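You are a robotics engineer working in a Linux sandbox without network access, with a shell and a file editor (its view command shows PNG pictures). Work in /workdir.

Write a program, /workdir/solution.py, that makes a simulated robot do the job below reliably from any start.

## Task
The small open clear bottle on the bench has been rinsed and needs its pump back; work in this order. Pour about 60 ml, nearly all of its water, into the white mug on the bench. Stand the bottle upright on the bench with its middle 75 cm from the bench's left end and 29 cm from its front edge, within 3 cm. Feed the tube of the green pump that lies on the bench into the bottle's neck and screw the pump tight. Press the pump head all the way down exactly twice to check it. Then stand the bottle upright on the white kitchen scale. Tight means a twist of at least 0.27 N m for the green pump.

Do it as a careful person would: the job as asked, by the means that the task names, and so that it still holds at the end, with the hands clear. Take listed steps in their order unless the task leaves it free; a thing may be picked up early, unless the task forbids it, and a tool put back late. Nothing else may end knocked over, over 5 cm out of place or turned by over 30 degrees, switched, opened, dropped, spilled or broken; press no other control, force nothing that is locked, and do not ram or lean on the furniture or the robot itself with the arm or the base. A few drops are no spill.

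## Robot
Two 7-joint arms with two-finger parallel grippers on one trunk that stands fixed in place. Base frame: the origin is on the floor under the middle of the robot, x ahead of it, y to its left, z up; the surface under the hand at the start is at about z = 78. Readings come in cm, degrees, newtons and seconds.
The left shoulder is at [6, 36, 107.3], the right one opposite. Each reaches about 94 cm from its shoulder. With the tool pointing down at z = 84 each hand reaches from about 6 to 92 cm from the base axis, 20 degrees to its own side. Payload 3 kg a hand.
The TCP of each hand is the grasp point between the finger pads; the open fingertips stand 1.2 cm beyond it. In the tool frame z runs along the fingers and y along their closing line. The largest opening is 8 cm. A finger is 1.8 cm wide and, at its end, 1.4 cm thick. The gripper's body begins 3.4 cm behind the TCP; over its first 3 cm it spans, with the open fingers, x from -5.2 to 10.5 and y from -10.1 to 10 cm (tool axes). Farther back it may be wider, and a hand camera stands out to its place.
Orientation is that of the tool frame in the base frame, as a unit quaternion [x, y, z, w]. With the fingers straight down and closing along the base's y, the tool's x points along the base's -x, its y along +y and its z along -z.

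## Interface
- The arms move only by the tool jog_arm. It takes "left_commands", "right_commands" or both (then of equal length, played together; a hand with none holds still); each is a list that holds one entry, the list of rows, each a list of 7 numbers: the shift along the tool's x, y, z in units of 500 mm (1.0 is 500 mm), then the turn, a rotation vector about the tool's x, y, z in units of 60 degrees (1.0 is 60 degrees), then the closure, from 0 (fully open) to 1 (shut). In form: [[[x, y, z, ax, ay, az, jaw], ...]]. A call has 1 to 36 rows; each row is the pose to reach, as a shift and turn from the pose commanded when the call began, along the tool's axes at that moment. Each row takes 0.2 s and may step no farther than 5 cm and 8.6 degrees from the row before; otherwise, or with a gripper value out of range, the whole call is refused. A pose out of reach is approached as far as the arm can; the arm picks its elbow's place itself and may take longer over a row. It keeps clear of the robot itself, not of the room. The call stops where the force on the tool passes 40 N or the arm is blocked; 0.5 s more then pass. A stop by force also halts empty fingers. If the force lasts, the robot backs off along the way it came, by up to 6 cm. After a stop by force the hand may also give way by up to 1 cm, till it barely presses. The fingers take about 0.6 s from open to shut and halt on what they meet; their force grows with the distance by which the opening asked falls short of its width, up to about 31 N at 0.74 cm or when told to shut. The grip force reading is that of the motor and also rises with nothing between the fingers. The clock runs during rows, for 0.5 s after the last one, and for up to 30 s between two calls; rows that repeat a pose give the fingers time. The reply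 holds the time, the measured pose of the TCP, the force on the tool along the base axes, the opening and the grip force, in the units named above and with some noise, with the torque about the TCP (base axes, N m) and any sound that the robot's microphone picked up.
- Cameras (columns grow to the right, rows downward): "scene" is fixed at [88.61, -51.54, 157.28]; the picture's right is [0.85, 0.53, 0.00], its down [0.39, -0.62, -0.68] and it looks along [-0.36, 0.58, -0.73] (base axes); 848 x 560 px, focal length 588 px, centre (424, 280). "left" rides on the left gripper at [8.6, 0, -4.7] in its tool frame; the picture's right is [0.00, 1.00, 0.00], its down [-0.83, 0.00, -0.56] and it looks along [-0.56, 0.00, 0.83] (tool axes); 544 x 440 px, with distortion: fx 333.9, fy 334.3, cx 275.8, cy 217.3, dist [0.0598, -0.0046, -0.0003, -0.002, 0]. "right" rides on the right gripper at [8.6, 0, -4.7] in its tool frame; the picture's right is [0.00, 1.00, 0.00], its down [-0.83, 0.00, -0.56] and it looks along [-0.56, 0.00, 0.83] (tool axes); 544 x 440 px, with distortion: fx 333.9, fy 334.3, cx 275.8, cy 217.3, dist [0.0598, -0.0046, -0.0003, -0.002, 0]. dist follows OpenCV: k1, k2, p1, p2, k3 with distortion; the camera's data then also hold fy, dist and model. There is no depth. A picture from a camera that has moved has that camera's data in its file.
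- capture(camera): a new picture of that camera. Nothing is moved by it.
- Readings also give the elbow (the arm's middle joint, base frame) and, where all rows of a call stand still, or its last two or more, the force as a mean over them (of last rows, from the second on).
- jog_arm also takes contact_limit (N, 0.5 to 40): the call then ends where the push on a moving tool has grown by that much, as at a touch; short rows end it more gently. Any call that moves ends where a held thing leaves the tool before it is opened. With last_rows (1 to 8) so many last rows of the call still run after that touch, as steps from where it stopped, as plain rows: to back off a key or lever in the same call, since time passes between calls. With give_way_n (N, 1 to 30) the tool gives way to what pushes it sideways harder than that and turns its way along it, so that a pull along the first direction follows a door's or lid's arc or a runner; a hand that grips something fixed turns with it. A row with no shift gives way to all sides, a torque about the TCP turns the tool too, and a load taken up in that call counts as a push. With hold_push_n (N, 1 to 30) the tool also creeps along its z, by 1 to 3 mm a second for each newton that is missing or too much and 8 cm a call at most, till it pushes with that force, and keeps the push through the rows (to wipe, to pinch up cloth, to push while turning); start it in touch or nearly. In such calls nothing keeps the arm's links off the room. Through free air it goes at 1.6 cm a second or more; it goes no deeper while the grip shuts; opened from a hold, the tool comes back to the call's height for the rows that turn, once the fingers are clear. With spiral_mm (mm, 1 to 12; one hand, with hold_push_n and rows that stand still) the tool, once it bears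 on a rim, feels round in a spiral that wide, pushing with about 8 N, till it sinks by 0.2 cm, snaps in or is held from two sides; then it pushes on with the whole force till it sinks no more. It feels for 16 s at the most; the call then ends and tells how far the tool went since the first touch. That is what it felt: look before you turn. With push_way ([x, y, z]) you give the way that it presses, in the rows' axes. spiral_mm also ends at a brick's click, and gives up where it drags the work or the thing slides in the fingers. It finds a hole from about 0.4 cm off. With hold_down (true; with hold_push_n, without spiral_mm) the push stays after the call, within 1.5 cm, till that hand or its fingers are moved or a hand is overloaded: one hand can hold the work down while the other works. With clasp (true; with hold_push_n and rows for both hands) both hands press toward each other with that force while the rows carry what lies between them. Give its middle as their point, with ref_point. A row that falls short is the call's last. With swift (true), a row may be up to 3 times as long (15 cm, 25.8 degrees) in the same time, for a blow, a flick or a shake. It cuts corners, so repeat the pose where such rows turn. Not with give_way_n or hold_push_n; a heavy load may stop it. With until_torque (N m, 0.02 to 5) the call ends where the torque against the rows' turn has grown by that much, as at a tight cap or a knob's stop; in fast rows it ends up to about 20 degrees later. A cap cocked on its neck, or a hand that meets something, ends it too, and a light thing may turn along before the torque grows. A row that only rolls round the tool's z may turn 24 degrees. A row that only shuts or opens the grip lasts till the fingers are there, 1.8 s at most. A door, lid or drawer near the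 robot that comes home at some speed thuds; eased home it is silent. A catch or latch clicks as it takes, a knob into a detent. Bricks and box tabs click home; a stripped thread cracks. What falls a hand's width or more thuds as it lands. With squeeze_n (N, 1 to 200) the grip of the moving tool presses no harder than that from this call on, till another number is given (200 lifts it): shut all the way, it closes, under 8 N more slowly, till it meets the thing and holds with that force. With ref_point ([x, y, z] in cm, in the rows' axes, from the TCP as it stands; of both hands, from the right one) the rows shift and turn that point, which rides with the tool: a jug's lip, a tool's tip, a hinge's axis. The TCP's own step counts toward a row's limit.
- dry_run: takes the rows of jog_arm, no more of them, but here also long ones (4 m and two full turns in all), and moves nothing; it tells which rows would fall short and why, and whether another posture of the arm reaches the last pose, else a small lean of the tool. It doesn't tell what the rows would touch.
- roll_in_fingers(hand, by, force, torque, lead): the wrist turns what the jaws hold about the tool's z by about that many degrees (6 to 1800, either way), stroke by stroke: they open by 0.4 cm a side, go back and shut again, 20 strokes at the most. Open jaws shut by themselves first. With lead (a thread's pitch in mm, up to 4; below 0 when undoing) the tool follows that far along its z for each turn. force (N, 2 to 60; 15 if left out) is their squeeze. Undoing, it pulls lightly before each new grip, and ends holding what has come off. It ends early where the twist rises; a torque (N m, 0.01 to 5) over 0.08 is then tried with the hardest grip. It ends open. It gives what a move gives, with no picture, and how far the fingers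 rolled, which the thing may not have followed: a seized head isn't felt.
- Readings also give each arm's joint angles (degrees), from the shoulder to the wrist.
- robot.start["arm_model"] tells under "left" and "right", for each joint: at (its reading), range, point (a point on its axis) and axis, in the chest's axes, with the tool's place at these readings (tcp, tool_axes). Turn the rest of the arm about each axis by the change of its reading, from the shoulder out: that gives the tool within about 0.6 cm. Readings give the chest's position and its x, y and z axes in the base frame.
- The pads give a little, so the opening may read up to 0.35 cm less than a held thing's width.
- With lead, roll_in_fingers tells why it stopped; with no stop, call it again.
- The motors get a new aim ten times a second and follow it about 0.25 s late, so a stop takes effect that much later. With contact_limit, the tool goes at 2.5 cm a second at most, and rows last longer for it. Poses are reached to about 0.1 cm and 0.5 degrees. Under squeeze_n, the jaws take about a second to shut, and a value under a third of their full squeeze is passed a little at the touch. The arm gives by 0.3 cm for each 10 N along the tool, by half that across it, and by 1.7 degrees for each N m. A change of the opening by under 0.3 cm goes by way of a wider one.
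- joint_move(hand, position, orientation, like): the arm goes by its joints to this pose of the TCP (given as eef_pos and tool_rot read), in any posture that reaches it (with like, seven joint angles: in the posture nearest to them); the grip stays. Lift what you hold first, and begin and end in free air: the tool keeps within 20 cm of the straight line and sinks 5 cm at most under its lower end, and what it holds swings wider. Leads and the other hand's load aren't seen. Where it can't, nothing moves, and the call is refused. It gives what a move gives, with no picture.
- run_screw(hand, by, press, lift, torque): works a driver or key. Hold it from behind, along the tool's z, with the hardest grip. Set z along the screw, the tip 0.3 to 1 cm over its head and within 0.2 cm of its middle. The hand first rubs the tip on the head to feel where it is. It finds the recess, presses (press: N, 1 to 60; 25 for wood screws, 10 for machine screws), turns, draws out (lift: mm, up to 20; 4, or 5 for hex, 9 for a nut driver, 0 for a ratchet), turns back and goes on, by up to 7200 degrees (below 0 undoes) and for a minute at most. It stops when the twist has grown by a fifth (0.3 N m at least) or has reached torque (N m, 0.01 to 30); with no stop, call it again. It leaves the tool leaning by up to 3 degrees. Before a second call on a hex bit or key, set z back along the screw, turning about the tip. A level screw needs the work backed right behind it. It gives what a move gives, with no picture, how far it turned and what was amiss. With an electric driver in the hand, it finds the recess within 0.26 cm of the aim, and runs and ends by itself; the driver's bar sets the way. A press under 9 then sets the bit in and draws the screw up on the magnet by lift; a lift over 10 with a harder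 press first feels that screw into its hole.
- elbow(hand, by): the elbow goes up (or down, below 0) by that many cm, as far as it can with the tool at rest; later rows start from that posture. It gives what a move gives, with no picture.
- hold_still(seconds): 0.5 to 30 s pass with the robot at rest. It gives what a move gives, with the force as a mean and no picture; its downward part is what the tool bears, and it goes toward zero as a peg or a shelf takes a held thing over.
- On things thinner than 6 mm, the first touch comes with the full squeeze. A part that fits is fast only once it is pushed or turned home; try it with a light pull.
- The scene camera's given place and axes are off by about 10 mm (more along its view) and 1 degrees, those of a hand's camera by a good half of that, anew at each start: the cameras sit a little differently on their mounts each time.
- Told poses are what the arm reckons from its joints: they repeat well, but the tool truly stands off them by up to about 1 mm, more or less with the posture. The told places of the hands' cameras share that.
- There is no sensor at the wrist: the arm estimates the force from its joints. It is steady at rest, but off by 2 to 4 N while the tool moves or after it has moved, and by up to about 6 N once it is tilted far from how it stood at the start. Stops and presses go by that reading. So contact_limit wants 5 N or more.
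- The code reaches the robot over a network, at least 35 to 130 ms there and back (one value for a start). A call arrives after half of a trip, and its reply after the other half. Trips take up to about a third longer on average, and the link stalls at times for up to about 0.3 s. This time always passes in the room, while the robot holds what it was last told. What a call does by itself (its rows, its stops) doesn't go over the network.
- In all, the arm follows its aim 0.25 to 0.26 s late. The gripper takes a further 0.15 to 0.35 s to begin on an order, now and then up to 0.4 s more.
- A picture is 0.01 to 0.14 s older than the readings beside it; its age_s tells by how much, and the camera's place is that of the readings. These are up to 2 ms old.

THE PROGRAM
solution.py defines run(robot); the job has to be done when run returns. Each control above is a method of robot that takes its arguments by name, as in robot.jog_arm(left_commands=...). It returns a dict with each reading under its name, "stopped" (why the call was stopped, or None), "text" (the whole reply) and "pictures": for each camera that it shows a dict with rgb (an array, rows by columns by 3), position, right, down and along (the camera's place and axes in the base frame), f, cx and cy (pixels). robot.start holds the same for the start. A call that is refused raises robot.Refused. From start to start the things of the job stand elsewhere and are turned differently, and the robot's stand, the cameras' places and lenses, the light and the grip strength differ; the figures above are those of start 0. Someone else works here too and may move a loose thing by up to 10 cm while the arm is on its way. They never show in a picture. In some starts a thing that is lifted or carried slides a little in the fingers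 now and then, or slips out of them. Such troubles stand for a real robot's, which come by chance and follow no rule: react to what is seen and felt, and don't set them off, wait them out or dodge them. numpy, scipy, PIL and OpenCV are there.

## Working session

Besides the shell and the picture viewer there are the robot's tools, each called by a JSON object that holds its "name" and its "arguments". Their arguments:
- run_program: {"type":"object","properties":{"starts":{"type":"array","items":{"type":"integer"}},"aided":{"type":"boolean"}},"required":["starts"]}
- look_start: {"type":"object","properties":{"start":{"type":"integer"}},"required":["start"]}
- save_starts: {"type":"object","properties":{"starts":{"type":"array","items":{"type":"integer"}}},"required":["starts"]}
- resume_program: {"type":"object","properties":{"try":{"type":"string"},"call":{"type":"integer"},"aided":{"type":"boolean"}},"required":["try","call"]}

Start 0 reads:
t: 0.0
left_eef_pos: [54.36, 20.99, 118.56]
left_tool_rot: [0.0, 1.0, 0.0, 0.0]
left_contact_force: [0.0, 0.0, 0.0]
left_ft_torque: [0.0, 0.0, 0.0]
left_opening: 8.01
left_finger_force: 0.0
left_joint angles: [11.1, -10.2, 5.7, 113.1, 1.0, 77.0, 16.4]
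left_elbow: [8.32, 34.7, 139.88]
right_eef_pos: [47.41, -27.88, 121.32]
right_tool_rot: [-0.001, 1.0, 0.0, 0.0]
right_contact_force: [0.0, 0.0, 0.0]
right_ft_torque: [0.0, 0.0, 0.0]
right_opening: 8.01
right_finger_force: 0.0
right_joint angles: [5.3, -24.9, 4.7, 123.2, 2.0, 81.7, 9.2]
right_elbow: [0.1, -35.89, 139.39]
chest position: [-0.0, -0.0, 107.29]
chest axes: [[1.0, 0.0, 0.0], [0.0, 1.0, 0.0], [0.0, 0.0, 1.0]]
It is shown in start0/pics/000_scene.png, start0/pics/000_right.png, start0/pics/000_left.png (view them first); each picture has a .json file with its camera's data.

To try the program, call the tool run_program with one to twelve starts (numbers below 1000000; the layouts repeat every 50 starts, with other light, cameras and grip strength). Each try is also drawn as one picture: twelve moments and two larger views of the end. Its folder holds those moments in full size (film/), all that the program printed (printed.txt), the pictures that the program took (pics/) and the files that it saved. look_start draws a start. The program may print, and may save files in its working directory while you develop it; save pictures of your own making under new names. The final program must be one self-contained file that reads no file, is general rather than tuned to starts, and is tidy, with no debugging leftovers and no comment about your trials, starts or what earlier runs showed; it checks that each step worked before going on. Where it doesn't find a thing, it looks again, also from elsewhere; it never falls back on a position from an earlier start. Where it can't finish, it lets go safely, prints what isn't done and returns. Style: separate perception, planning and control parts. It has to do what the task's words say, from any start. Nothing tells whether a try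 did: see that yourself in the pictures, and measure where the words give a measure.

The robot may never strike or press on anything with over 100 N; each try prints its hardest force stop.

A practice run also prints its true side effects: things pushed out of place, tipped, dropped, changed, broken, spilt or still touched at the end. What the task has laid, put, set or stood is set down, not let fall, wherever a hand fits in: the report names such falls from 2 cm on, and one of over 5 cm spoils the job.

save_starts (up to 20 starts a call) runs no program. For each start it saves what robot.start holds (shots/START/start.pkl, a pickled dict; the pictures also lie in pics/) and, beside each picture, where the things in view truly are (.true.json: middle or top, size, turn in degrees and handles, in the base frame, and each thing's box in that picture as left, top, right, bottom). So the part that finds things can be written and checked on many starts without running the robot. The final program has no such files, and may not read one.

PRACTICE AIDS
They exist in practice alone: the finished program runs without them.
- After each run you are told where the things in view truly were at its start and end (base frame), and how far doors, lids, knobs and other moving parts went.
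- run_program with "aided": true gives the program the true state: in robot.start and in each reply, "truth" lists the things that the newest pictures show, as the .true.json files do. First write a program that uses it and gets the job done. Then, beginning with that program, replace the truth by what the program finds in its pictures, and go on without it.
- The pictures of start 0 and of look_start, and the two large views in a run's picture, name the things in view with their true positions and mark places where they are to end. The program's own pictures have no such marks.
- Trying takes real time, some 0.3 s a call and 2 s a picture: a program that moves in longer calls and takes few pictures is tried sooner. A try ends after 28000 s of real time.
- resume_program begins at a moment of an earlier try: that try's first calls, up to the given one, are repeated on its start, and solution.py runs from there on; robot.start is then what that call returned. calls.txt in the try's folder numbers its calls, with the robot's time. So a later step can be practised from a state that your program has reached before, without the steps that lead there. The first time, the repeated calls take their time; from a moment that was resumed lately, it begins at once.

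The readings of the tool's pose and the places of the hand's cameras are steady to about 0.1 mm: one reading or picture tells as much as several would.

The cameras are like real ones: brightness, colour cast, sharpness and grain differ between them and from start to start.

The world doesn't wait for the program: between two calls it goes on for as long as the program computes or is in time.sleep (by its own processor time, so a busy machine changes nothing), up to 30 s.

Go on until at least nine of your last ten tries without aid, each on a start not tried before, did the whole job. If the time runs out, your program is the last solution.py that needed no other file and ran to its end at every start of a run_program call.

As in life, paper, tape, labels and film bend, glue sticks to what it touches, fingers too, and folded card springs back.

```bash
cd /workdir; ls -laR . | head -50; cat start0/pics/*.json; nproc; free -g; python3 -c "import sys, numpy, scipy, cv2; print(sys.version, numpy.__version__, scipy.__version__, cv2.__version__)"; pip list 2>/dev/null
```

```text
.:
total 16
drwxr-xr-x  4 agent agent 4096 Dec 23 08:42 .
drwxr-xr-x 22 root  root  4096 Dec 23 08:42 ..
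drwxr-xr-x  2 agent agent 4096 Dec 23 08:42 pics
drwxr-xr-x  3 agent agent 4096 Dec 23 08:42 start0

./pics:
total 8
drwxr-xr-x 2 agent agent 4096 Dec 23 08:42 .
drwxr-xr-x 4 agent agent 4096 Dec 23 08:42 ..

./start0:
total 12
drwxr-xr-x 3 agent agent 4096 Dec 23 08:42 .
drwxr-xr-x 4 agent agent 4096 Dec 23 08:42 ..
drwxr-xr-x 2 agent agent 4096 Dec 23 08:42 pics

./start0/pics:
total 1188
drwxr-xr-x 2 agent agent   4096 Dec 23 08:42 .
drwxr-xr-x 3 agent agent   4096 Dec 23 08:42 ..
-rw-r--r-- 1 agent agent    271 Jan  1  1970 000_left.json
-rw-r--r-- 1 agent agent 318471 Jan  1  1970 000_left.png
-rw-r--r-- 1 agent agent    271 Jan  1  1970 000_right.json
-rw-r--r-- 1 agent agent 256377 Jan  1  1970 000_right.png
-rw-r--r-- 1 agent agent    193 Jan  1  1970 000_scene.json
-rw-r--r-- 1 agent agent 617068 Jan  1  1970 000_scene.png
{"position": [45.89, 20.91, 123.2], "right": [0.0005, 1.0, 0.0004], "down": [0.8274, -0.0007, 0.5616], "along": [0.5616, 0.0001, -0.8274], "f": 333.9, "cx": 275.8, "cy": 217.3, "fy": 334.3, "dist": [0.0598, -0.0046, -0.0003, -0.002, 0], "model": "radial", "age_s": 0.041}{"position": [38.82, -27.86, 126.01], "right": [-0.0001, 1.0, 0.0001], "down": [0.8279, 0.0001, 0.561], "along": [0.561, 0.0002, -0.8279], "f": 333.9, "cx": 275.8, "cy": 217.3, "fy": 334.3, "dist": [0.0598, -0.0046, -0.0003, -0.002, 0], "model": "radial", "age_s": 0.043}{"position": [88.61, -51.54, 157.28], "right": [0.8461, 0.5331, 0.0], "down": [0.39, -0.619, -0.6817], "along": [-0.3634, 0.5768, -0.7316], "f": 588.5, "cx": 424.0, "cy": 280.0, "age_s": 0.047}2
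               total        used        free      shared  buff/cache   available
Mem:               3           0           3           0           0           3
Swap:              0           0           0
3.13.15 (main, Aug  5 2026, 12:25:43) [GCC 15.3.0] 2.3.5 1.16.1 4.12.0
```

View /workdir/start0/pics/000_scene.png

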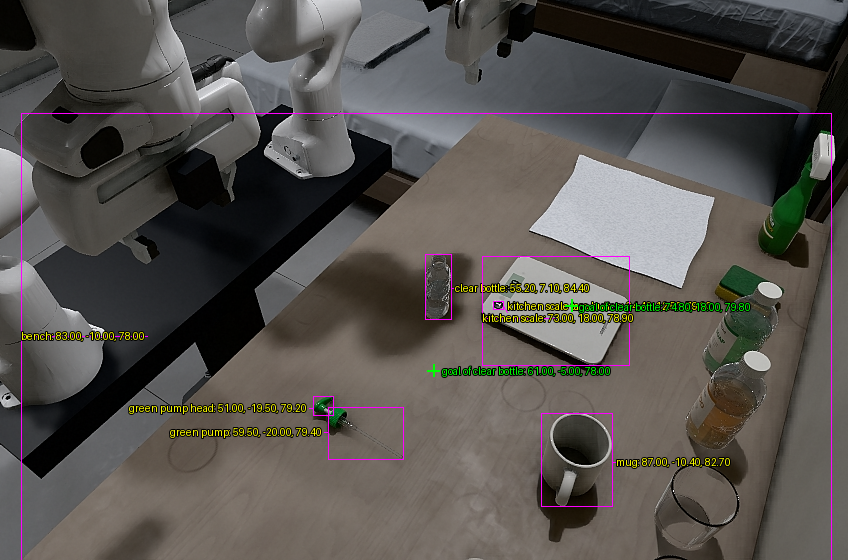

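View /workdir/start0/pics/000_right.png

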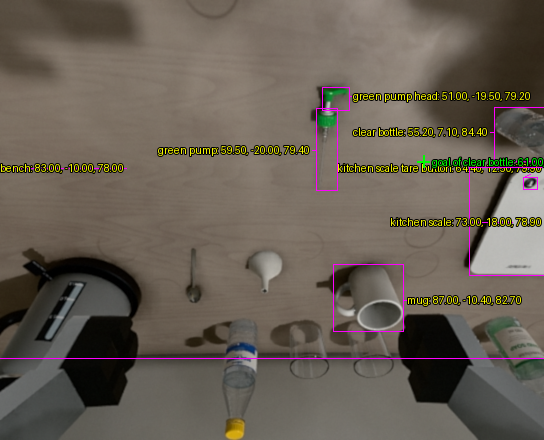

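View /workdir/start0/pics/000_left.png

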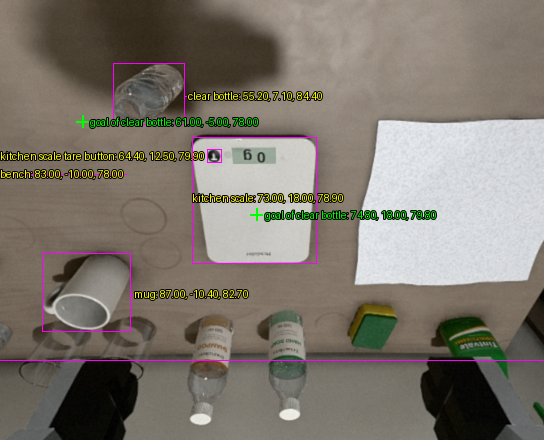

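{"name": "save_starts", "arguments": {"starts": [0,1,2,3,4,5,6,7,8,9,10,11,12,13,14,15,16,17,18,19]}}

```text
shots/0: start.pkl, pics/000_scene.true.json, pics/000_right.true.json, pics/000_left.true.json
shots/1: start.pkl, pics/000_scene.true.json, pics/000_right.true.json, pics/000_left.true.json
shots/2: start.pkl, pics/000_scene.true.json, pics/000_right.true.json, pics/000_left.true.json
shots/3: start.pkl, pics/000_scene.true.json, pics/000_right.true.json, pics/000_left.true.json
shots/4: start.pkl, pics/000_scene.true.json, pics/000_right.true.json, pics/000_left.true.json
shots/5: start.pkl, pics/000_scene.true.json, pics/000_right.true.json, pics/000_left.true.json
shots/6: start.pkl, pics/000_scene.true.json, pics/000_right.true.json, pics/000_left.true.json
shots/7: start.pkl, pics/000_scene.true.json, pics/000_right.true.json, pics/000_left.true.json
shots/8: start.pkl, pics/000_scene.true.json, pics/000_right.true.json, pics/000_left.true.json
shots/9: start.pkl, pics/000_scene.true.json, pics/000_right.true.json, pics/000_left.true.json
shots/10: start.pkl, pics/000_scene.true.json, pics/000_right.true.json, pics/000_left.true.json
shots/11: start.pkl, pics/000_scene.true.json, pics/000_right.true.json, pics/000_left.true.json
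shots/12: start.pkl, pics/000_scene.true.json, pics/000_right.true.json, pics/000_left.true.json
shots/13: start.pkl, pics/000_scene.true.json, pics/000_right.true.json, pics/000_left.true.json
shots/14: start.pkl, pics/000_scene.true.json, pics/000_right.true.json, pics/000_left.true.json
shots/15: start.pkl, pics/000_scene.true.json, pics/000_right.true.json, pics/000_left.true.json
shots/16: start.pkl, pics/000_scene.true.json, pics/000_right.true.json, pics/000_left.true.json
shots/17: start.pkl, pics/000_scene.true.json, pics/000_right.true.json, pics/000_left.true.json
shots/18: start.pkl, pics/000_scene.true.json, pics/000_right.true.json, pics/000_left.true.json
shots/19: start.pkl, pics/000_scene.true.json, pics/000_right.true.json, pics/000_left.true.json
```

```bash
cd /workdir; ls -R shots/0; cat shots/0/pics/*.true.json; python3 -c "
import pickle
d=pickle.load(open('shots/0/start.pkl','rb'))
for k,v in d.items():
    if k=='pictures':
        for c,p in v.items(): print(c,{a:(b if a!='rgb' else b.shape) for a,b in p.items()})
    else: print(k,v)
"
```

```text
shots/0:
pics
start.pkl

shots/0/pics:
000_left.json
000_left.png
000_left.true.json
000_right.json
000_right.png
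000_right.true.json
000_scene.json
000_scene.png
000_scene.true.json
{"time_s": 0.0, "things": [{"name": "clear bottle", "centre": [55.2, 7.1, 84.4], "size": [4.9, 3.8, 12.8], "yaw": -89.0, "tilt": 0, "foot_top_z": [78.0, 90.8], "box": [113, 63, 184, 124]}, {"name": "mug", "centre": [87.0, -10.4, 82.7], "size": [11.6, 7.8, 9.5], "yaw": -81.0, "tilt": 0, "foot_top_z": [78.0, 87.5], "handles": [[87.8, -15.7, 83.5]], "box": [42, 253, 130, 331]}, {"name": "bench", "top": [83.0, -10.0, 78.0], "size": [154.0, 50.0], "yaw": -90.0, "box": [-12, -16, 560, 360]}, {"name": "green pump head", "centre": [51.0, -19.5, 79.2], "handles": [[50.3, -20.0, 79.4]], "moves": "slides", "axis": [1.0, 0.0, 0.0], "now": -0.0, "shut_open": [0.0, 1.1]}, {"name": "kitchen scale pan", "top": [74.8, 18.0, 79.8], "size": [14.6, 14.0], "yaw": -90.0}, {"name": "kitchen scale tare button", "centre": [64.4, 12.5, 79.9], "handles": [[64.4, 12.5, 80.1]], "moves": "slides", "axis": [0.0, 0.0, -1.0], "now": -0.0, "shut_open": [0.0, 0.2], "box": [207, 149, 221, 162]}, {"name": "green pump", "centre": [59.5, -20.0, 79.4], "size": [2.9, 2.8, 12.9], "yaw": -90.0, "tilt": 90, "foot_top_z": [77.9, 81.0]}, {"name": "kitchen scale", "centre": [73.0, 18.0, 78.9], "size": [17.0, 22.0, 1.8], "yaw": -90.0, "tilt": 0, "foot_top_z": [78.0, 79.8], "box": [192, 137, 316, 263]}]}{"time_s": 0.0, "things": [{"name": "clear bottle", "centre": [55.2, 7.1, 84.4], "size": [4.9, 3.8, 12.8], "yaw": -89.0, "tilt": 0, "foot_top_z": [78.0, 90.8], "box": [494, 107, 556, 161]}, {"name": "mug", "centre": [87.0, -10.4, 82.7], "size": [11.6, 7.8, 9.5], "yaw": -81.0, "tilt": 0, "foot_top_z": [78.0, 87.5], "handles": [[87.8, -15.7, 83.5]], "box": [333, 264, 403, 331]}, {"name": "bench", "top": [83.0, -10.0, 78.0], "size": [154.0, 50.0], "yaw":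 -90.0, "box": [-12, -16, 560, 358]}, {"name": "green pump head", "centre": [51.0, -19.5, 79.2], "handles": [[50.3, -20.0, 79.4]], "moves": "slides", "axis": [1.0, 0.0, 0.0], "now": -0.0, "shut_open": [0.0, 1.1], "box": [322, 87, 349, 110]}, {"name": "kitchen scale pan", "top": [74.8, 18.0, 79.8], "size": [14.6, 14.0], "yaw": -90.0}, {"name": "kitchen scale tare button", "centre": [64.4, 12.5, 79.9], "handles": [[64.4, 12.5, 80.1]], "moves": "slides", "axis": [0.0, 0.0, -1.0], "now": -0.0, "shut_open": [0.0, 0.2], "box": [523, 177, 537, 189]}, {"name": "green pump", "centre": [59.5, -20.0, 79.4], "size": [2.9, 2.8, 12.9], "yaw": -90.0, "tilt": 90, "foot_top_z": [77.9, 81.0], "box": [316, 108, 337, 190]}, {"name": "kitchen scale", "centre": [73.0, 18.0, 78.9], "size": [17.0, 22.0, 1.8], "yaw": -90.0, "tilt": 0, "foot_top_z": [78.0, 79.8], "box": [469, 167, 555, 275]}]}{"time_s": 0.0, "things": [{"name": "clear bottle", "centre": [55.2, 7.1, 84.4], "size": [4.9, 3.8, 12.8], "yaw": -89.0, "tilt": 0, "foot_top_z": [78.0, 90.8], "box": [425, 254, 451, 319]}, {"name": "mug", "centre": [87.0, -10.4, 82.7], "size": [11.6, 7.8, 9.5], "yaw": -81.0, "tilt": 0, "foot_top_z": [78.0, 87.5], "handles": [[87.8, -15.7, 83.5]], "box": [541, 413, 612, 506]}, {"name": "bench", "top": [83.0, -10.0, 78.0], "size": [154.0, 50.0], "yaw": -90.0, "box": [21, 113, 831, 560]}, {"name": "green pump head", "centre": [51.0, -19.5, 79.2], "handles": [[50.3, -20.0, 79.4]], "moves": "slides", "axis": [1.0, 0.0, 0.0], "now": -0.0, "shut_open": [0.0, 1.1], "box": [313, 396, 333, 415]}, {"name": "kitchen scale pan", "top": [74.8, 18.0, 79.8], "size": [14.6, 14.0], "yaw": -90.0}, {"name": "kitchen scale tare button", "centre": [64.4, 12.5, 79.9], "handles": [[64.4, 12.5, 80.1]], "moves": "slides", "axis": [0.0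, 0.0, -1.0], "now": -0.0, "shut_open": [0.0, 0.2], "box": [493, 301, 503, 309]}, {"name": "green pump", "centre": [59.5, -20.0, 79.4], "size": [2.9, 2.8, 12.9], "yaw": -90.0, "tilt": 90, "foot_top_z": [77.9, 81.0], "box": [328, 407, 403, 459]}, {"name": "kitchen scale", "centre": [73.0, 18.0, 78.9], "size": [17.0, 22.0, 1.8], "yaw": -90.0, "tilt": 0, "foot_top_z": [78.0, 79.8], "box": [482, 256, 629, 365]}]}stopped None
text t: 0.0
left_eef_pos: [54.36, 20.99, 118.56]
left_tool_rot: [0.0, 1.0, 0.0, 0.0]
left_contact_force: [0.0, 0.0, 0.0]
left_ft_torque: [0.0, 0.0, 0.0]
left_opening: 8.01
left_finger_force: 0.0
left_joint angles: [11.1, -10.2, 5.7, 113.1, 1.0, 77.0, 16.4]
left_elbow: [8.32, 34.7, 139.88]
right_eef_pos: [47.41, -27.88, 121.32]
right_tool_rot: [-0.001, 1.0, 0.0, 0.0]
right_contact_force: [0.0, 0.0, 0.0]
right_ft_torque: [0.0, 0.0, 0.0]
right_opening: 8.01
right_finger_force: 0.0
right_joint angles: [5.3, -24.9, 4.7, 123.2, 2.0, 81.7, 9.2]
right_elbow: [0.1, -35.89, 139.39]
chest position: [-0.0, -0.0, 107.29]
chest axes: [[1.0, 0.0, 0.0], [0.0, 1.0, 0.0], [0.0, 0.0, 1.0]]
t 0.0
left_eef_pos [54.36, 20.99, 118.56]
left_tool_rot [0.0, 1.0, 0.0, 0.0]
left_contact_force [0.0, 0.0, 0.0]
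left_ft_torque [0.0, 0.0, 0.0]
left_opening 8.01
left_finger_force 0.0
left_joint angles [11.1, -10.2, 5.7, 113.1, 1.0, 77.0, 16.4]
left_elbow [8.32, 34.7, 139.88]
right_eef_pos [47.41, -27.88, 121.32]
right_tool_rot [-0.001, 1.0, 0.0, 0.0]
right_contact_force [0.0, 0.0, 0.0]
right_ft_torque [0.0, 0.0, 0.0]
right_opening 8.01
right_finger_force 0.0
right_joint angles [5.3, -24.9, 4.7, 123.2, 2.0, 81.7, 9.2]
right_elbow [0.1, -35.89, 139.39]
chest position [-0.0, -0.0, 107.29]
chest axes [[1.0, 0.0, 0.0], [0.0, 1.0, 0.0], [0.0, 0.0, 1.0]]
scene {'position': array([ 88.61, -51.54, 157.28]), 'right': array([0.8461, 0.5331, 0.    ]), 'down': array([ 0.39  , -0.619 , -0.6817]), 'along': array([-0.3634,  0.5768, -0.7316]), 'f': 588.5, 'cx': 424.0, 'cy': 280.0, 'age_s': 0.047, 'rgb': (560, 848, 3)}
right {'position': array([ 38.82, -27.86, 126.01]), 'right': array([-1.e-04,  1.e+00,  1.e-04]), 'down': array([8.279e-01, 1.000e-04, 5.610e-01]), 'along': array([ 5.610e-01,  2.000e-04, -8.279e-01]), 'f': 333.9, 'cx': 275.8, 'cy': 217.3, 'fy': 334.3, 'dist': array([ 0.0598, -0.0046, -0.0003, -0.002 ,  0.    ]), 'model': 'radial', 'age_s': 0.043, 'rgb': (440, 544, 3)}
left {'position': array([ 45.89,  20.91, 123.2 ]), 'right': array([5.e-04, 1.e+00, 4.e-04]), 'down': array([ 8.274e-01, -7.000e-04,  5.616e-01]), 'along': array([ 5.616e-01,  1.000e-04, -8.274e-01]), 'f': 333.9, 'cx': 275.8, 'cy': 217.3, 'fy': 334.3, 'dist': array([ 0.0598, -0.0046, -0.0003, -0.002 ,  0.    ]), 'model': 'radial', 'age_s': 0.041, 'rgb': (440, 544, 3)}
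arm_model {'left': {'at': [11.07, -10.16, 5.68, 113.12, 1.02, 76.99, 16.45], 'range': [[-164.0, 164.0], [-99.0, 99.0], [-164.0, 164.0], [6.0, 174.0], [-164.0, 164.0], [-33.0, 179.0], [-209.0, 119.0]], 'point': [[6.0, 36.0, 0.0], [6.0, 36.0, 0.0], [0.53, 37.07, 31.1], [8.3, 34.72, 32.55], [45.93, 23.47, 31.95], [45.93, 23.47, 31.95], [54.37, 20.98, 21.25]], 'axis': [[0.0, 0.0, -1.0], [0.1921, 0.9814, 0.0], [0.1731, -0.0339, -0.9843], [0.2867, 0.9579, 0.0175], [-0.9346, 0.2756, 0.225], [0.2829, 0.9592, 0.0001], [-0.0002, 0.0, 1.0]], 'slides': [False, False, False, False, False, False, False], 'tcp': [54.37, 20.98, 11.25], 'tool_axes': [[-1.0, -0.0003, -0.0002], [-0.0003, 1.0, 0.0], [0.0002, 0.0, -1.0]]}, 'right': {'at': [5.29, -24.9, 4.67, 123.16, 1.97, 81.71, 9.18], 'range': [[-164.0, 164.0], [-99.0, 99.0], [-164.0, 164.0], [6.0, 174.0], [-164.0, 164.0], [-33.0, 179.0], [-209.0, 119.0]], 'point': [[6.0, -36.0, 0.0], [6.0, -36.0, 0.0], [-7.25, -37.23, 28.66], [0.12, -35.87, 32.12], [38.75, -29.3, 34.72], [38.75, -29.3, 34.72], [47.43, -27.89, 24.02]], 'axis': [[0.0, 0.0, 1.0], [-0.0922, 0.9957, 0.0], [-0.4193, -0.0388, 0.907], [-0.1654, 0.9856, -0.0343], [0.9766, 0.1588, -0.1448], [-0.1606, 0.987, -0.0003], [-0.0006, -0.0004, -1.0]], 'slides': [False, False, False, False, False, False, False], 'tcp': [47.42, -27.89, 14.02], 'tool_axes': [[-1.0, -0.001, 0.0006], [-0.001, 1.0, -0.0004], [-0.0006, -0.0004, -1.0]]}}
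```

{"name": "save_starts", "arguments": {"starts": [20,21,22,23,24,25,26,27,28,29]}}

```text
shots/20: start.pkl, pics/000_scene.true.json, pics/000_right.true.json, pics/000_left.true.json
shots/21: start.pkl, pics/000_scene.true.json, pics/000_right.true.json, pics/000_left.true.json
shots/22: start.pkl, pics/000_scene.true.json, pics/000_right.true.json, pics/000_left.true.json
shots/23: start.pkl, pics/000_scene.true.json, pics/000_right.true.json, pics/000_left.true.json
shots/24: start.pkl, pics/000_scene.true.json, pics/000_right.true.json, pics/000_left.true.json
shots/25: start.pkl, pics/000_scene.true.json, pics/000_right.true.json, pics/000_left.true.json
shots/26: start.pkl, pics/000_scene.true.json, pics/000_right.true.json, pics/000_left.true.json
shots/27: start.pkl, pics/000_scene.true.json, pics/000_right.true.json, pics/000_left.true.json
shots/28: start.pkl, pics/000_scene.true.json, pics/000_right.true.json, pics/000_left.true.json
shots/29: start.pkl, pics/000_scene.true.json, pics/000_right.true.json, pics/000_left.true.json
```

```bash
cd /workdir; mkdir -p dev; cat > dev/summ.py <<'E'
import json,pickle,glob,os,sys
import numpy as np
for s in sorted(int(x) for x in os.listdir('shots')):
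    d=pickle.load(open(f'shots/{s}/start.pkl','rb'))
    T={}
    for f in glob.glob(f'shots/{s}/pics/*.true.json'):
        for t in json.load(open(f))['things']: T[t['name']]=t
    b=T['bench']
    def g(n):
        t=T.get(n)
        if not t: return n+' --'
        return f"{t.get('centre',t.get('top'))} y{t.get('yaw')} {t.get('size')}"
    print(s,'bench',g('bench'),'| bot',g('clear bottle'),'| mug',g('mug'))
    print('     pump',g('green pump'),T.get('green pump',{}).get('tilt'),'head',T.get('green pump head',{}).get('centre'),T.get('green pump head',{}).get('axis'),'| scale',g('kitchen scale'))
    print('     L',d['left_eef_pos'],'R',d['right_eef_pos'],'cam',d['pictures']['scene']['position'],d['pictures']['scene']['f'],d['chest position'],set(T)-{'bench','clear bottle','mug','green pump','green pump head','kitchen scale','kitchen scale pan','kitchen scale tare button'})
E
python3 dev/summ.py
```

```text
0 bench [83.0, -10.0, 78.0] y-90.0 [154.0, 50.0] | bot [55.2, 7.1, 84.4] y-89.0 [4.9, 3.8, 12.8] | mug [87.0, -10.4, 82.7] y-81.0 [11.6, 7.8, 9.5]
     pump [59.5, -20.0, 79.4] y-90.0 [2.9, 2.8, 12.9] 90 head [51.0, -19.5, 79.2] [1.0, 0.0, 0.0] | scale [73.0, 18.0, 78.9] y-90.0 [17.0, 22.0, 1.8]
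     L [54.36, 20.99, 118.56] R [47.41, -27.88, 121.32] cam [ 88.61 -51.54 157.28] 588.5 [-0.0, -0.0, 107.29] set()
1 bench [83.0, 0.0, 78.0] y-90.0 [154.0, 50.0] | bot [54.7, 16.9, 84.4] y-17.0 [4.9, 3.8, 12.8] | mug [79.6, 3.0, 82.7] y-3.0 [11.6, 7.8, 9.5]
     pump [59.5, -10.0, 79.4] y-90.0 [2.9, 2.8, 12.9] 90 head [51.0, -9.5, 79.2] [1.0, 0.0, 0.0] | scale [73.0, 28.0, 78.9] y-90.0 [17.0, 22.0, 1.8]
     L [47.68, 23.89, 115.45] R [61.48, -10.51, 116.36] cam [ 89.39  74.23 138.66] 630.1 [-0.01, 0.01, 107.3] {'small funnel'}
2 bench [88.0, -10.0, 78.0] y-90.0 [154.0, 50.0] | bot [59.2, 3.5, 84.4] y-172.0 [4.9, 3.8, 12.8] | mug [91.6, -15.8, 82.7] y-54.0 [11.6, 7.8, 9.5]
     pump [64.5, -20.0, 79.4] y-90.0 [2.9, 2.8, 12.9] 90 head [56.0, -19.5, 79.2] [1.0, 0.0, 0.0] | scale [78.0, 18.0, 78.9] y-90.0 [17.0, 22.0, 1.8]
     L [62.84, 21.24, 119.17] R [51.86, -21.41, 113.52] cam [ 72.74 -80.52 189.39] 769.3 [0.01, -0.01, 107.29] set()
3 bench [93.0, -5.0, 78.0] y-90.0 [154.0, 50.0] | bot [62.1, 11.9, 84.4] y76.0 [4.9, 3.8, 12.8] | mug [89.9, -3.0, 82.7] y-106.0 [11.6, 7.8, 9.5]
     pump [69.5, -15.0, 79.4] y-90.0 [2.9, 2.8, 12.9] 90 head [61.0, -14.5, 79.2] [1.0, 0.0, 0.0] | scale [83.0, 23.0, 78.9] y-90.0 [17.0, 22.0, 1.8]
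     L [59.53, 29.87, 111.13] R [59.12, -18.32, 118.17] cam [102.31 -45.88 148.52] 652.6 [0.0, -0.0, 107.29] set()
4 bench [88.0, -10.0, 78.0] y-90.0 [154.0, 50.0] | bot [56.8, 6.9, 84.4] y141.0 [4.9, 3.8, 12.8] | mug [88.2, 0.8, 82.7] y-19.0 [11.6, 7.8, 9.5]
     pump [64.5, -20.0, 79.4] y-90.0 [2.9, 2.8, 12.9] 90 head [56.0, -19.5, 79.2] [1.0, 0.0, 0.0] | scale kitchen scale --
     L [48.63, 22.23, 114.15] R [55.65, -28.26, 116.1] cam [ 97.16  54.99 144.39] 587.2 [0.01, 0.01, 107.3] set()
5 bench [93.0, -5.0, 78.0] y-90.0 [154.0, 50.0] | bot [60.8, 11.3, 84.4] y2.0 [4.9, 3.8, 12.8] | mug [82.7, 3.3, 82.7] y-134.0 [11.6, 7.8, 9.5]
     pump [69.5, -15.0, 79.4] y-90.0 [2.9, 2.8, 12.9] 90 head [61.0, -14.5, 79.2] [1.0, 0.0, 0.0] | scale kitchen scale --
     L [53.35, 22.45, 119.16] R [54.63, -18.83, 119.1] cam [  2.11  84.95 156.79] 769.3 [0.01, 0.0, 107.3] set()
6 bench [83.0, -5.0, 78.0] y-90.0 [154.0, 50.0] | bot [52.4, 12.4, 84.4] y-113.0 [4.9, 3.8, 12.8] | mug [79.9, -3.2, 82.7] y83.0 [11.6, 7.8, 9.5]
     pump [59.5, -15.0, 79.4] y-90.0 [2.9, 2.8, 12.9] 90 head [51.0, -14.5, 79.2] [1.0, 0.0, 0.0] | scale [73.0, 23.0, 78.9] y-90.0 [17.0, 22.0, 1.8]
     L [62.45, 24.78, 119.26] R [51.13, -24.43, 111.3] cam [ 89.17 -31.12 165.28] 655.7 [-0.0, 0.02, 107.29] {'small funnel'}
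7 bench [88.0, -5.0, 78.0] y-90.0 [154.0, 50.0] | bot [64.3, 8.5, 84.4] y-76.0 [4.9, 3.8, 12.8] | mug [91.6, -8.2, 82.7] y-93.0 [11.6, 7.8, 9.5]
     pump [64.5, -15.0, 79.4] y-90.0 [2.9, 2.8, 12.9] 90 head [56.0, -14.5, 79.2] [1.0, 0.0, 0.0] | scale [78.0, 23.0, 78.9] y-90.0 [17.0, 22.0, 1.8]
     L [62.12, 30.27, 120.55] R [58.86, -17.22, 111.52] cam [ 62.83 -64.74 142.34] 744.7 [-0.01, 0.01, 107.3] {'small funnel'}
8 bench [93.0, -10.0, 78.0] y-90.0 [154.0, 50.0] | bot [65.5, 6.1, 84.4] y-68.0 [4.9, 3.8, 12.8] | mug [87.3, -13.8, 82.7] y-141.0 [11.6, 7.8, 9.5]
     pump [69.5, -20.0, 79.4] y-90.0 [2.9, 2.8, 12.9] 90 head [61.0, -19.5, 79.2] [1.0, 0.0, 0.0] | scale kitchen scale --
     L [59.36, 23.03, 117.51] R [48.78, -26.87, 116.02] cam [ 69.27 132.24 179.39] 769.3 [-0.0, -0.0, 107.31] set()
9 bench [93.0, 0.0, 78.0] y-90.0 [154.0, 50.0] | bot [67.6, 13.7, 84.4] y-61.0 [4.9, 3.8, 12.8] | mug [87.6, -3.4, 82.7] y148.0 [11.6, 7.8, 9.5]
     pump [69.5, -10.0, 79.4] y-90.0 [2.9, 2.8, 12.9] 90 head [61.0, -9.5, 79.2] [1.0, 0.0, 0.0] | scale [83.0, 28.0, 78.9] y-90.0 [17.0, 22.0, 1.8]
     L [58.18, 24.44, 114.59] R [63.49, -22.81, 115.68] cam [ 84.78 129.54 194.52] 769.3 [0.01, -0.01, 107.28] set()
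10 bench [93.0, 0.0, 78.0] y-90.0 [154.0, 50.0] | bot [66.9, 16.9, 84.4] y-65.0 [4.9, 3.8, 12.8] | mug [82.5, -21.5, 82.7] y-114.0 [11.6, 7.8, 9.5]
     pump [69.5, -10.0, 79.4] y-90.0 [2.9, 2.8, 12.9] 90 head [61.0, -9.5, 79.2] [1.0, 0.0, 0.0] | scale kitchen scale --
     L [50.44, 29.87, 115.22] R [60.89, -16.72, 114.57] cam [ 82.72 -95.61 165.69] 769.3 [0.01, 0.01, 107.31] set()
11 bench [93.0, -10.0, 78.0] y-90.0 [154.0, 50.0] | bot [63.7, 5.5, 84.4] y-131.0 [4.9, 3.8, 12.8] | mug [84.9, -13.4, 82.7] y169.0 [11.6, 7.8, 9.5]
     pump [69.5, -20.0, 79.4] y-90.0 [2.9, 2.8, 12.9] 90 head [61.0, -19.5, 79.2] [1.0, 0.0, 0.0] | scale [83.0, 18.0, 78.9] y-90.0 [17.0, 22.0, 1.8]
     L [53.02, 18.77, 111.75] R [54.52, -25.78, 118.59] cam [101.7  -44.47 155.48] 626.5 [0.01, 0.0, 107.28] set()
12 bench [88.0, 0.0, 78.0] y-90.0 [154.0, 50.0] | bot [58.2, 16.2, 84.4] y136.0 [4.9, 3.8, 12.8] | mug [76.7, -20.6, 82.7] y-114.0 [11.6, 7.8, 9.5]
     pump [64.5, -10.0, 79.4] y-90.0 [2.9, 2.8, 12.9] 90 head [56.0, -9.5, 79.2] [1.0, 0.0, 0.0] | scale [78.0, 28.0, 78.9] y-90.0 [17.0, 22.0, 1.8]
     L [54.86, 31.88, 114.0] R [52.22, -16.56, 111.2] cam [102.77  31.39 168.31] 630.8 [0.0, -0.0, 107.31] set()
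13 bench [88.0, 0.0, 78.0] y-90.0 [154.0, 50.0] | bot [61.8, 17.3, 84.4] y14.0 [4.9, 3.8, 12.8] | mug [85.0, -7.1, 82.7] y-39.0 [11.6, 7.8, 9.5]
     pump [64.5, -10.0, 79.4] y-90.0 [2.9, 2.8, 12.9] 90 head [56.0, -9.5, 79.2] [1.0, 0.0, 0.0] | scale [78.0, 28.0, 78.9] y-90.0 [17.0, 22.0, 1.8]
     L [54.86, 34.43, 111.26] R [67.68, -15.33, 112.34] cam [ 99.82 132.27 193.8 ] 769.3 [-0.02, 0.0, 107.3] {'small funnel', 'lid'}
14 bench [83.0, -5.0, 78.0] y-90.0 [154.0, 50.0] | bot [59.0, 9.5, 84.4] y-6.0 [4.9, 3.8, 12.8] | mug [89.8, -1.1, 82.7] y-155.0 [11.6, 7.8, 9.5]
     pump [59.5, -15.0, 79.4] y-90.0 [2.9, 2.8, 12.9] 90 head [51.0, -14.5, 79.2] [1.0, 0.0, 0.0] | scale kitchen scale --
     L [50.03, 19.63, 119.95] R [62.33, -27.86, 111.5] cam [ 43.41  67.52 143.18] 600.1 [0.0, -0.03, 107.3] {'teaspoon', 'small funnel', 'kettle lid', 'lid'}
15 bench [88.0, -5.0, 78.0] y-90.0 [154.0, 50.0] | bot [61.3, 8.2, 84.4] y134.0 [4.9, 3.8, 12.8] | mug [78.0, 6.3, 82.7] y69.0 [11.6, 7.8, 9.5]
     pump [64.5, -15.0, 79.4] y-90.0 [2.9, 2.8, 12.9] 90 head [56.0, -14.5, 79.2] [1.0, 0.0, 0.0] | scale [78.0, 23.0, 78.9] y-90.0 [17.0, 22.0, 1.8]
     L [53.38, 27.03, 112.66] R [64.02, -27.36, 117.4] cam [101.41 -56.98 140.11] 769.3 [0.01, -0.01, 107.3] {'small funnel'}
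16 bench [83.0, -5.0, 78.0] y-90.0 [154.0, 50.0] | bot [58.8, 9.4, 84.4] y130.0 [4.9, 3.8, 12.8] | mug [74.6, -11.8, 82.7] y-9.0 [11.6, 7.8, 9.5]
     pump [59.5, -15.0, 79.4] y-90.0 [2.9, 2.8, 12.9] 90 head [51.0, -14.5, 79.2] [1.0, 0.0, 0.0] | scale [73.0, 23.0, 78.9] y-90.0 [17.0, 22.0, 1.8]
     L [63.94, 24.98, 115.91] R [51.48, -26.05, 116.24] cam [ 74.26 -61.8  146.5 ] 766.8 [0.02, -0.02, 107.29] {'refill bottle cap'}
17 bench [88.0, -5.0, 78.0] y-90.0 [154.0, 50.0] | bot [55.0, 9.1, 84.4] y74.0 [4.9, 3.8, 12.8] | mug [90.4, -3.8, 82.7] y116.0 [11.6, 7.8, 9.5]
     pump [64.5, -15.0, 79.4] y-90.0 [2.9, 2.8, 12.9] 90 head [56.0, -14.5, 79.2] [1.0, 0.0, 0.0] | scale kitchen scale --
     L [60.98, 33.16, 120.57] R [54.8, -24.11, 118.66] cam [103.93 -39.08 157.82] 537.5 [-0.01, -0.01, 107.28] set()
18 bench [83.0, -5.0, 78.0] y-90.0 [154.0, 50.0] | bot [54.3, 9.6, 84.4] y-85.0 [4.9, 3.8, 12.8] | mug [89.4, -4.0, 82.7] y-85.0 [11.6, 7.8, 9.5]
     pump [59.5, -15.0, 79.4] y-90.0 [2.9, 2.8, 12.9] 90 head [51.0, -14.5, 79.2] [1.0, 0.0, 0.0] | scale [73.0, 23.0, 78.9] y-90.0 [17.0, 22.0, 1.8]
     L [50.18, 23.33, 113.67] R [55.97, -21.87, 116.21] cam [ 75.09 -65.48 140.39] 726.9 [-0.02, -0.01, 107.31] set()
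19 bench [88.0, -10.0, 78.0] y-90.0 [154.0, 50.0] | bot [57.7, 7.3, 84.4] y-12.0 [4.9, 3.8, 12.8] | mug [89.7, -6.2, 82.7] y30.0 [11.6, 7.8, 9.5]
     pump [64.5, -20.0, 79.4] y-90.0 [2.9, 2.8, 12.9] 90 head [56.0, -19.5, 79.2] [1.0, 0.0, 0.0] | scale kitchen scale --
     L [54.48, 15.76, 120.66] R [60.07, -29.73, 118.43] cam [ 91.98  79.19 176.88] 769.3 [0.01, -0.0, 107.31] set()
20 bench [88.0, 0.0, 78.0] y-90.0 [154.0, 50.0] | bot [56.9, 13.2, 84.4] y-57.0 [4.9, 3.8, 12.8] | mug [74.3, -24.0, 82.7] y-68.0 [11.6, 7.8, 9.5]
     pump [64.5, -10.0, 79.4] y-90.0 [2.9, 2.8, 12.9] 90 head [56.0, -9.5, 79.2] [1.0, 0.0, 0.0] | scale [78.0, 28.0, 78.9] y-90.0 [17.0, 22.0, 1.8]
     L [54.92, 24.91, 113.61] R [55.63, -16.84, 114.87] cam [103.54  83.89 176.87] 769.3 [0.01, 0.0, 107.28] set()
21 bench [88.0, -5.0, 78.0] y-90.0 [154.0, 50.0] | bot [62.5, 11.5, 84.4] y6.0 [4.9, 3.8, 12.8] | mug [71.1, -26.4, 82.7] y-103.0 [11.6, 7.8, 9.5]
     pump [64.5, -15.0, 79.4] y-90.0 [2.9, 2.8, 12.9] 90 head [56.0, -14.5, 79.2] [1.0, 0.0, 0.0] | scale kitchen scale --
     L [48.67, 16.31, 118.58] R [61.74, -26.15, 116.42] cam [ 91.93 -55.51 156.06] 562.7 [0.01, -0.01, 107.31] {'small funnel'}
22 bench [93.0, -5.0, 78.0] y-90.0 [154.0, 50.0] | bot [60.1, 9.5, 84.4] y-23.0 [4.9, 3.8, 12.8] | mug [89.6, -6.2, 82.7] y78.0 [11.6, 7.8, 9.5]
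     pump [69.5, -15.0, 79.4] y-90.0 [2.9, 2.8, 12.9] 90 head [61.0, -14.5, 79.2] [1.0, 0.0, 0.0] | scale kitchen scale --
     L [46.83, 26.59, 112.23] R [57.56, -22.47, 117.96] cam [ 88.26  64.01 148.34] 558.0 [-0.01, 0.0, 107.31] set()
23 bench [93.0, 0.0, 78.0] y-90.0 [154.0, 50.0] | bot [63.4, 16.9, 84.4] y-157.0 [4.9, 3.8, 12.8] | mug [92.9, 11.6, 82.7] y162.0 [11.6, 7.8, 9.5]
     pump [69.5, -10.0, 79.4] y-90.0 [2.9, 2.8, 12.9] 90 head [61.0, -9.5, 79.2] [1.0, 0.0, 0.0] | scale [83.0, 28.0, 78.9] y-90.0 [17.0, 22.0, 1.8]
     L [58.32, 36.85, 114.97] R [55.99, -18.12, 116.5] cam [ 99.57 -67.7  181.  ] 769.3 [0.01, 0.02, 107.32] set()
24 bench [88.0, 0.0, 78.0] y-90.0 [154.0, 50.0] | bot [63.3, 13.9, 84.4] y113.0 [4.9, 3.8, 12.8] | mug [72.1, -19.6, 82.7] y-99.0 [11.6, 7.8, 9.5]
     pump [64.5, -10.0, 79.4] y-90.0 [2.9, 2.8, 12.9] 90 head [56.0, -9.5, 79.2] [1.0, 0.0, 0.0] | scale kitchen scale --
     L [48.16, 23.26, 115.32] R [59.53, -23.52, 112.18] cam [ 78.94 -57.5  152.03] 599.2 [-0.01, -0.01, 107.31] {'small funnel'}
25 bench [93.0, -5.0, 78.0] y-90.0 [154.0, 50.0] | bot [60.1, 8.8, 84.4] y129.0 [4.9, 3.8, 12.8] | mug [81.5, -27.0, 82.7] y2.0 [11.6, 7.8, 9.5]
     pump [69.5, -15.0, 79.4] y-90.0 [2.9, 2.8, 12.9] 90 head [61.0, -14.5, 79.2] [1.0, 0.0, 0.0] | scale kitchen scale --
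     L [47.86, 22.23, 112.55] R [58.66, -31.6, 116.26] cam [ 26.32 -62.53 144.75] 769.3 [0.01, 0.01, 107.29] set()
26 bench [83.0, -10.0, 78.0] y-90.0 [154.0, 50.0] | bot [59.7, 4.5, 84.4] y134.0 [4.9, 3.8, 12.8] | mug [75.4, -4.1, 82.7] y-169.0 [11.6, 7.8, 9.5]
     pump [59.5, -20.0, 79.4] y-90.0 [2.9, 2.8, 12.9] 90 head [51.0, -19.5, 79.2] [1.0, 0.0, 0.0] | scale [73.0, 18.0, 78.9] y-90.0 [17.0, 22.0, 1.8]
     L [56.93, 19.83, 112.4] R [48.78, -27.39, 120.27] cam [ 70.09 -44.89 165.39] 769.3 [-0.0, 0.01, 107.3] set()
27 bench [78.0, -5.0, 78.0] y-90.0 [154.0, 50.0] | bot [50.3, 8.8, 84.4] y-43.0 [4.9, 3.8, 12.8] | mug [84.6, -7.0, 82.7] y123.0 [11.6, 7.8, 9.5]
     pump [54.5, -15.0, 79.4] y-90.0 [2.9, 2.8, 12.9] 90 head [46.0, -14.5, 79.2] [1.0, 0.0, 0.0] | scale [68.0, 23.0, 78.9] y-90.0 [17.0, 22.0, 1.8]
     L [50.67, 21.73, 117.24] R [53.12, -15.27, 119.58] cam [ 71.16  69.29 157.41] 640.9 [0.0, -0.0, 107.31] set()
28 bench [88.0, -5.0, 78.0] y-90.0 [154.0, 50.0] | bot [62.3, 11.4, 84.4] y-75.0 [4.9, 3.8, 12.8] | mug [88.5, 1.9, 82.7] y99.0 [11.6, 7.8, 9.5]
     pump [64.5, -15.0, 79.4] y-90.0 [2.9, 2.8, 12.9] 90 head [56.0, -14.5, 79.2] [1.0, 0.0, 0.0] | scale kitchen scale --
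     L [61.89, 25.12, 121.14] R [57.74, -26.24, 111.77] cam [ 45.23  61.98 149.9 ] 615.7 [0.0, -0.01, 107.29] {'small funnel'}
29 bench [88.0, 0.0, 78.0] y-90.0 [154.0, 50.0] | bot [61.4, 13.3, 84.4] y-140.0 [4.9, 3.8, 12.8] | mug [87.8, 8.7, 82.7] y-143.0 [11.6, 7.8, 9.5]
     pump [64.5, -10.0, 79.4] y-90.0 [2.9, 2.8, 12.9] 90 head [56.0, -9.5, 79.2] [1.0, 0.0, 0.0] | scale [78.0, 28.0, 78.9] y-90.0 [17.0, 22.0, 1.8]
     L [57.8, 34.16, 112.49] R [53.26, -14.25, 120.23] cam [ 70.68 -76.35 178.52] 769.3 [-0.0, -0.0, 107.31] set()
```

```bash
cd /workdir; cat > dev/mont.py <<'E'
import sys,pickle,cv2,numpy as np
def mont(ims,cols,out):
    h=max(i.shape[0] for i in ims); w=max(i.shape[1] for i in ims)
    rows=(len(ims)+cols-1)//cols
    M=np.zeros((rows*h,cols*w,3),np.uint8)
    for k,i in enumerate(ims):
        M[k//cols*h:k//cols*h+i.shape[0],k%cols*w:k%cols*w+i.shape[1]]=i
    cv2.imwrite(out,M[...,::-1])
if __name__=='__main__':
    cam=sys.argv[1]; sc=float(sys.argv[2]); cols=int(sys.argv[3])
    ims=[]
    for s in sys.argv[4:]:
        d=pickle.load(open(f'shots/{s}/start.pkl','rb'))
        for c in cam.split(','):
            im=cv2.resize(d['pictures'][c]['rgb'],None,fx=sc,fy=sc,interpolation=cv2.INTER_AREA).copy()
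            cv2.putText(im,s,(5,20),0,0.7,(255,255,0),2); ims.append(im)
    mont(ims,cols,'/tmp/m.png')
E
python3 dev/mont.py scene 0.75 3 1 2 3 4 5 6 7 8 9; cp /tmp/m.png /tmp/m1.png; python3 dev/mont.py right,left 0.85 4 1 2 3 4 5 6; cp /tmp/m.png /tmp/m2.png
```

```text
(no output)
```

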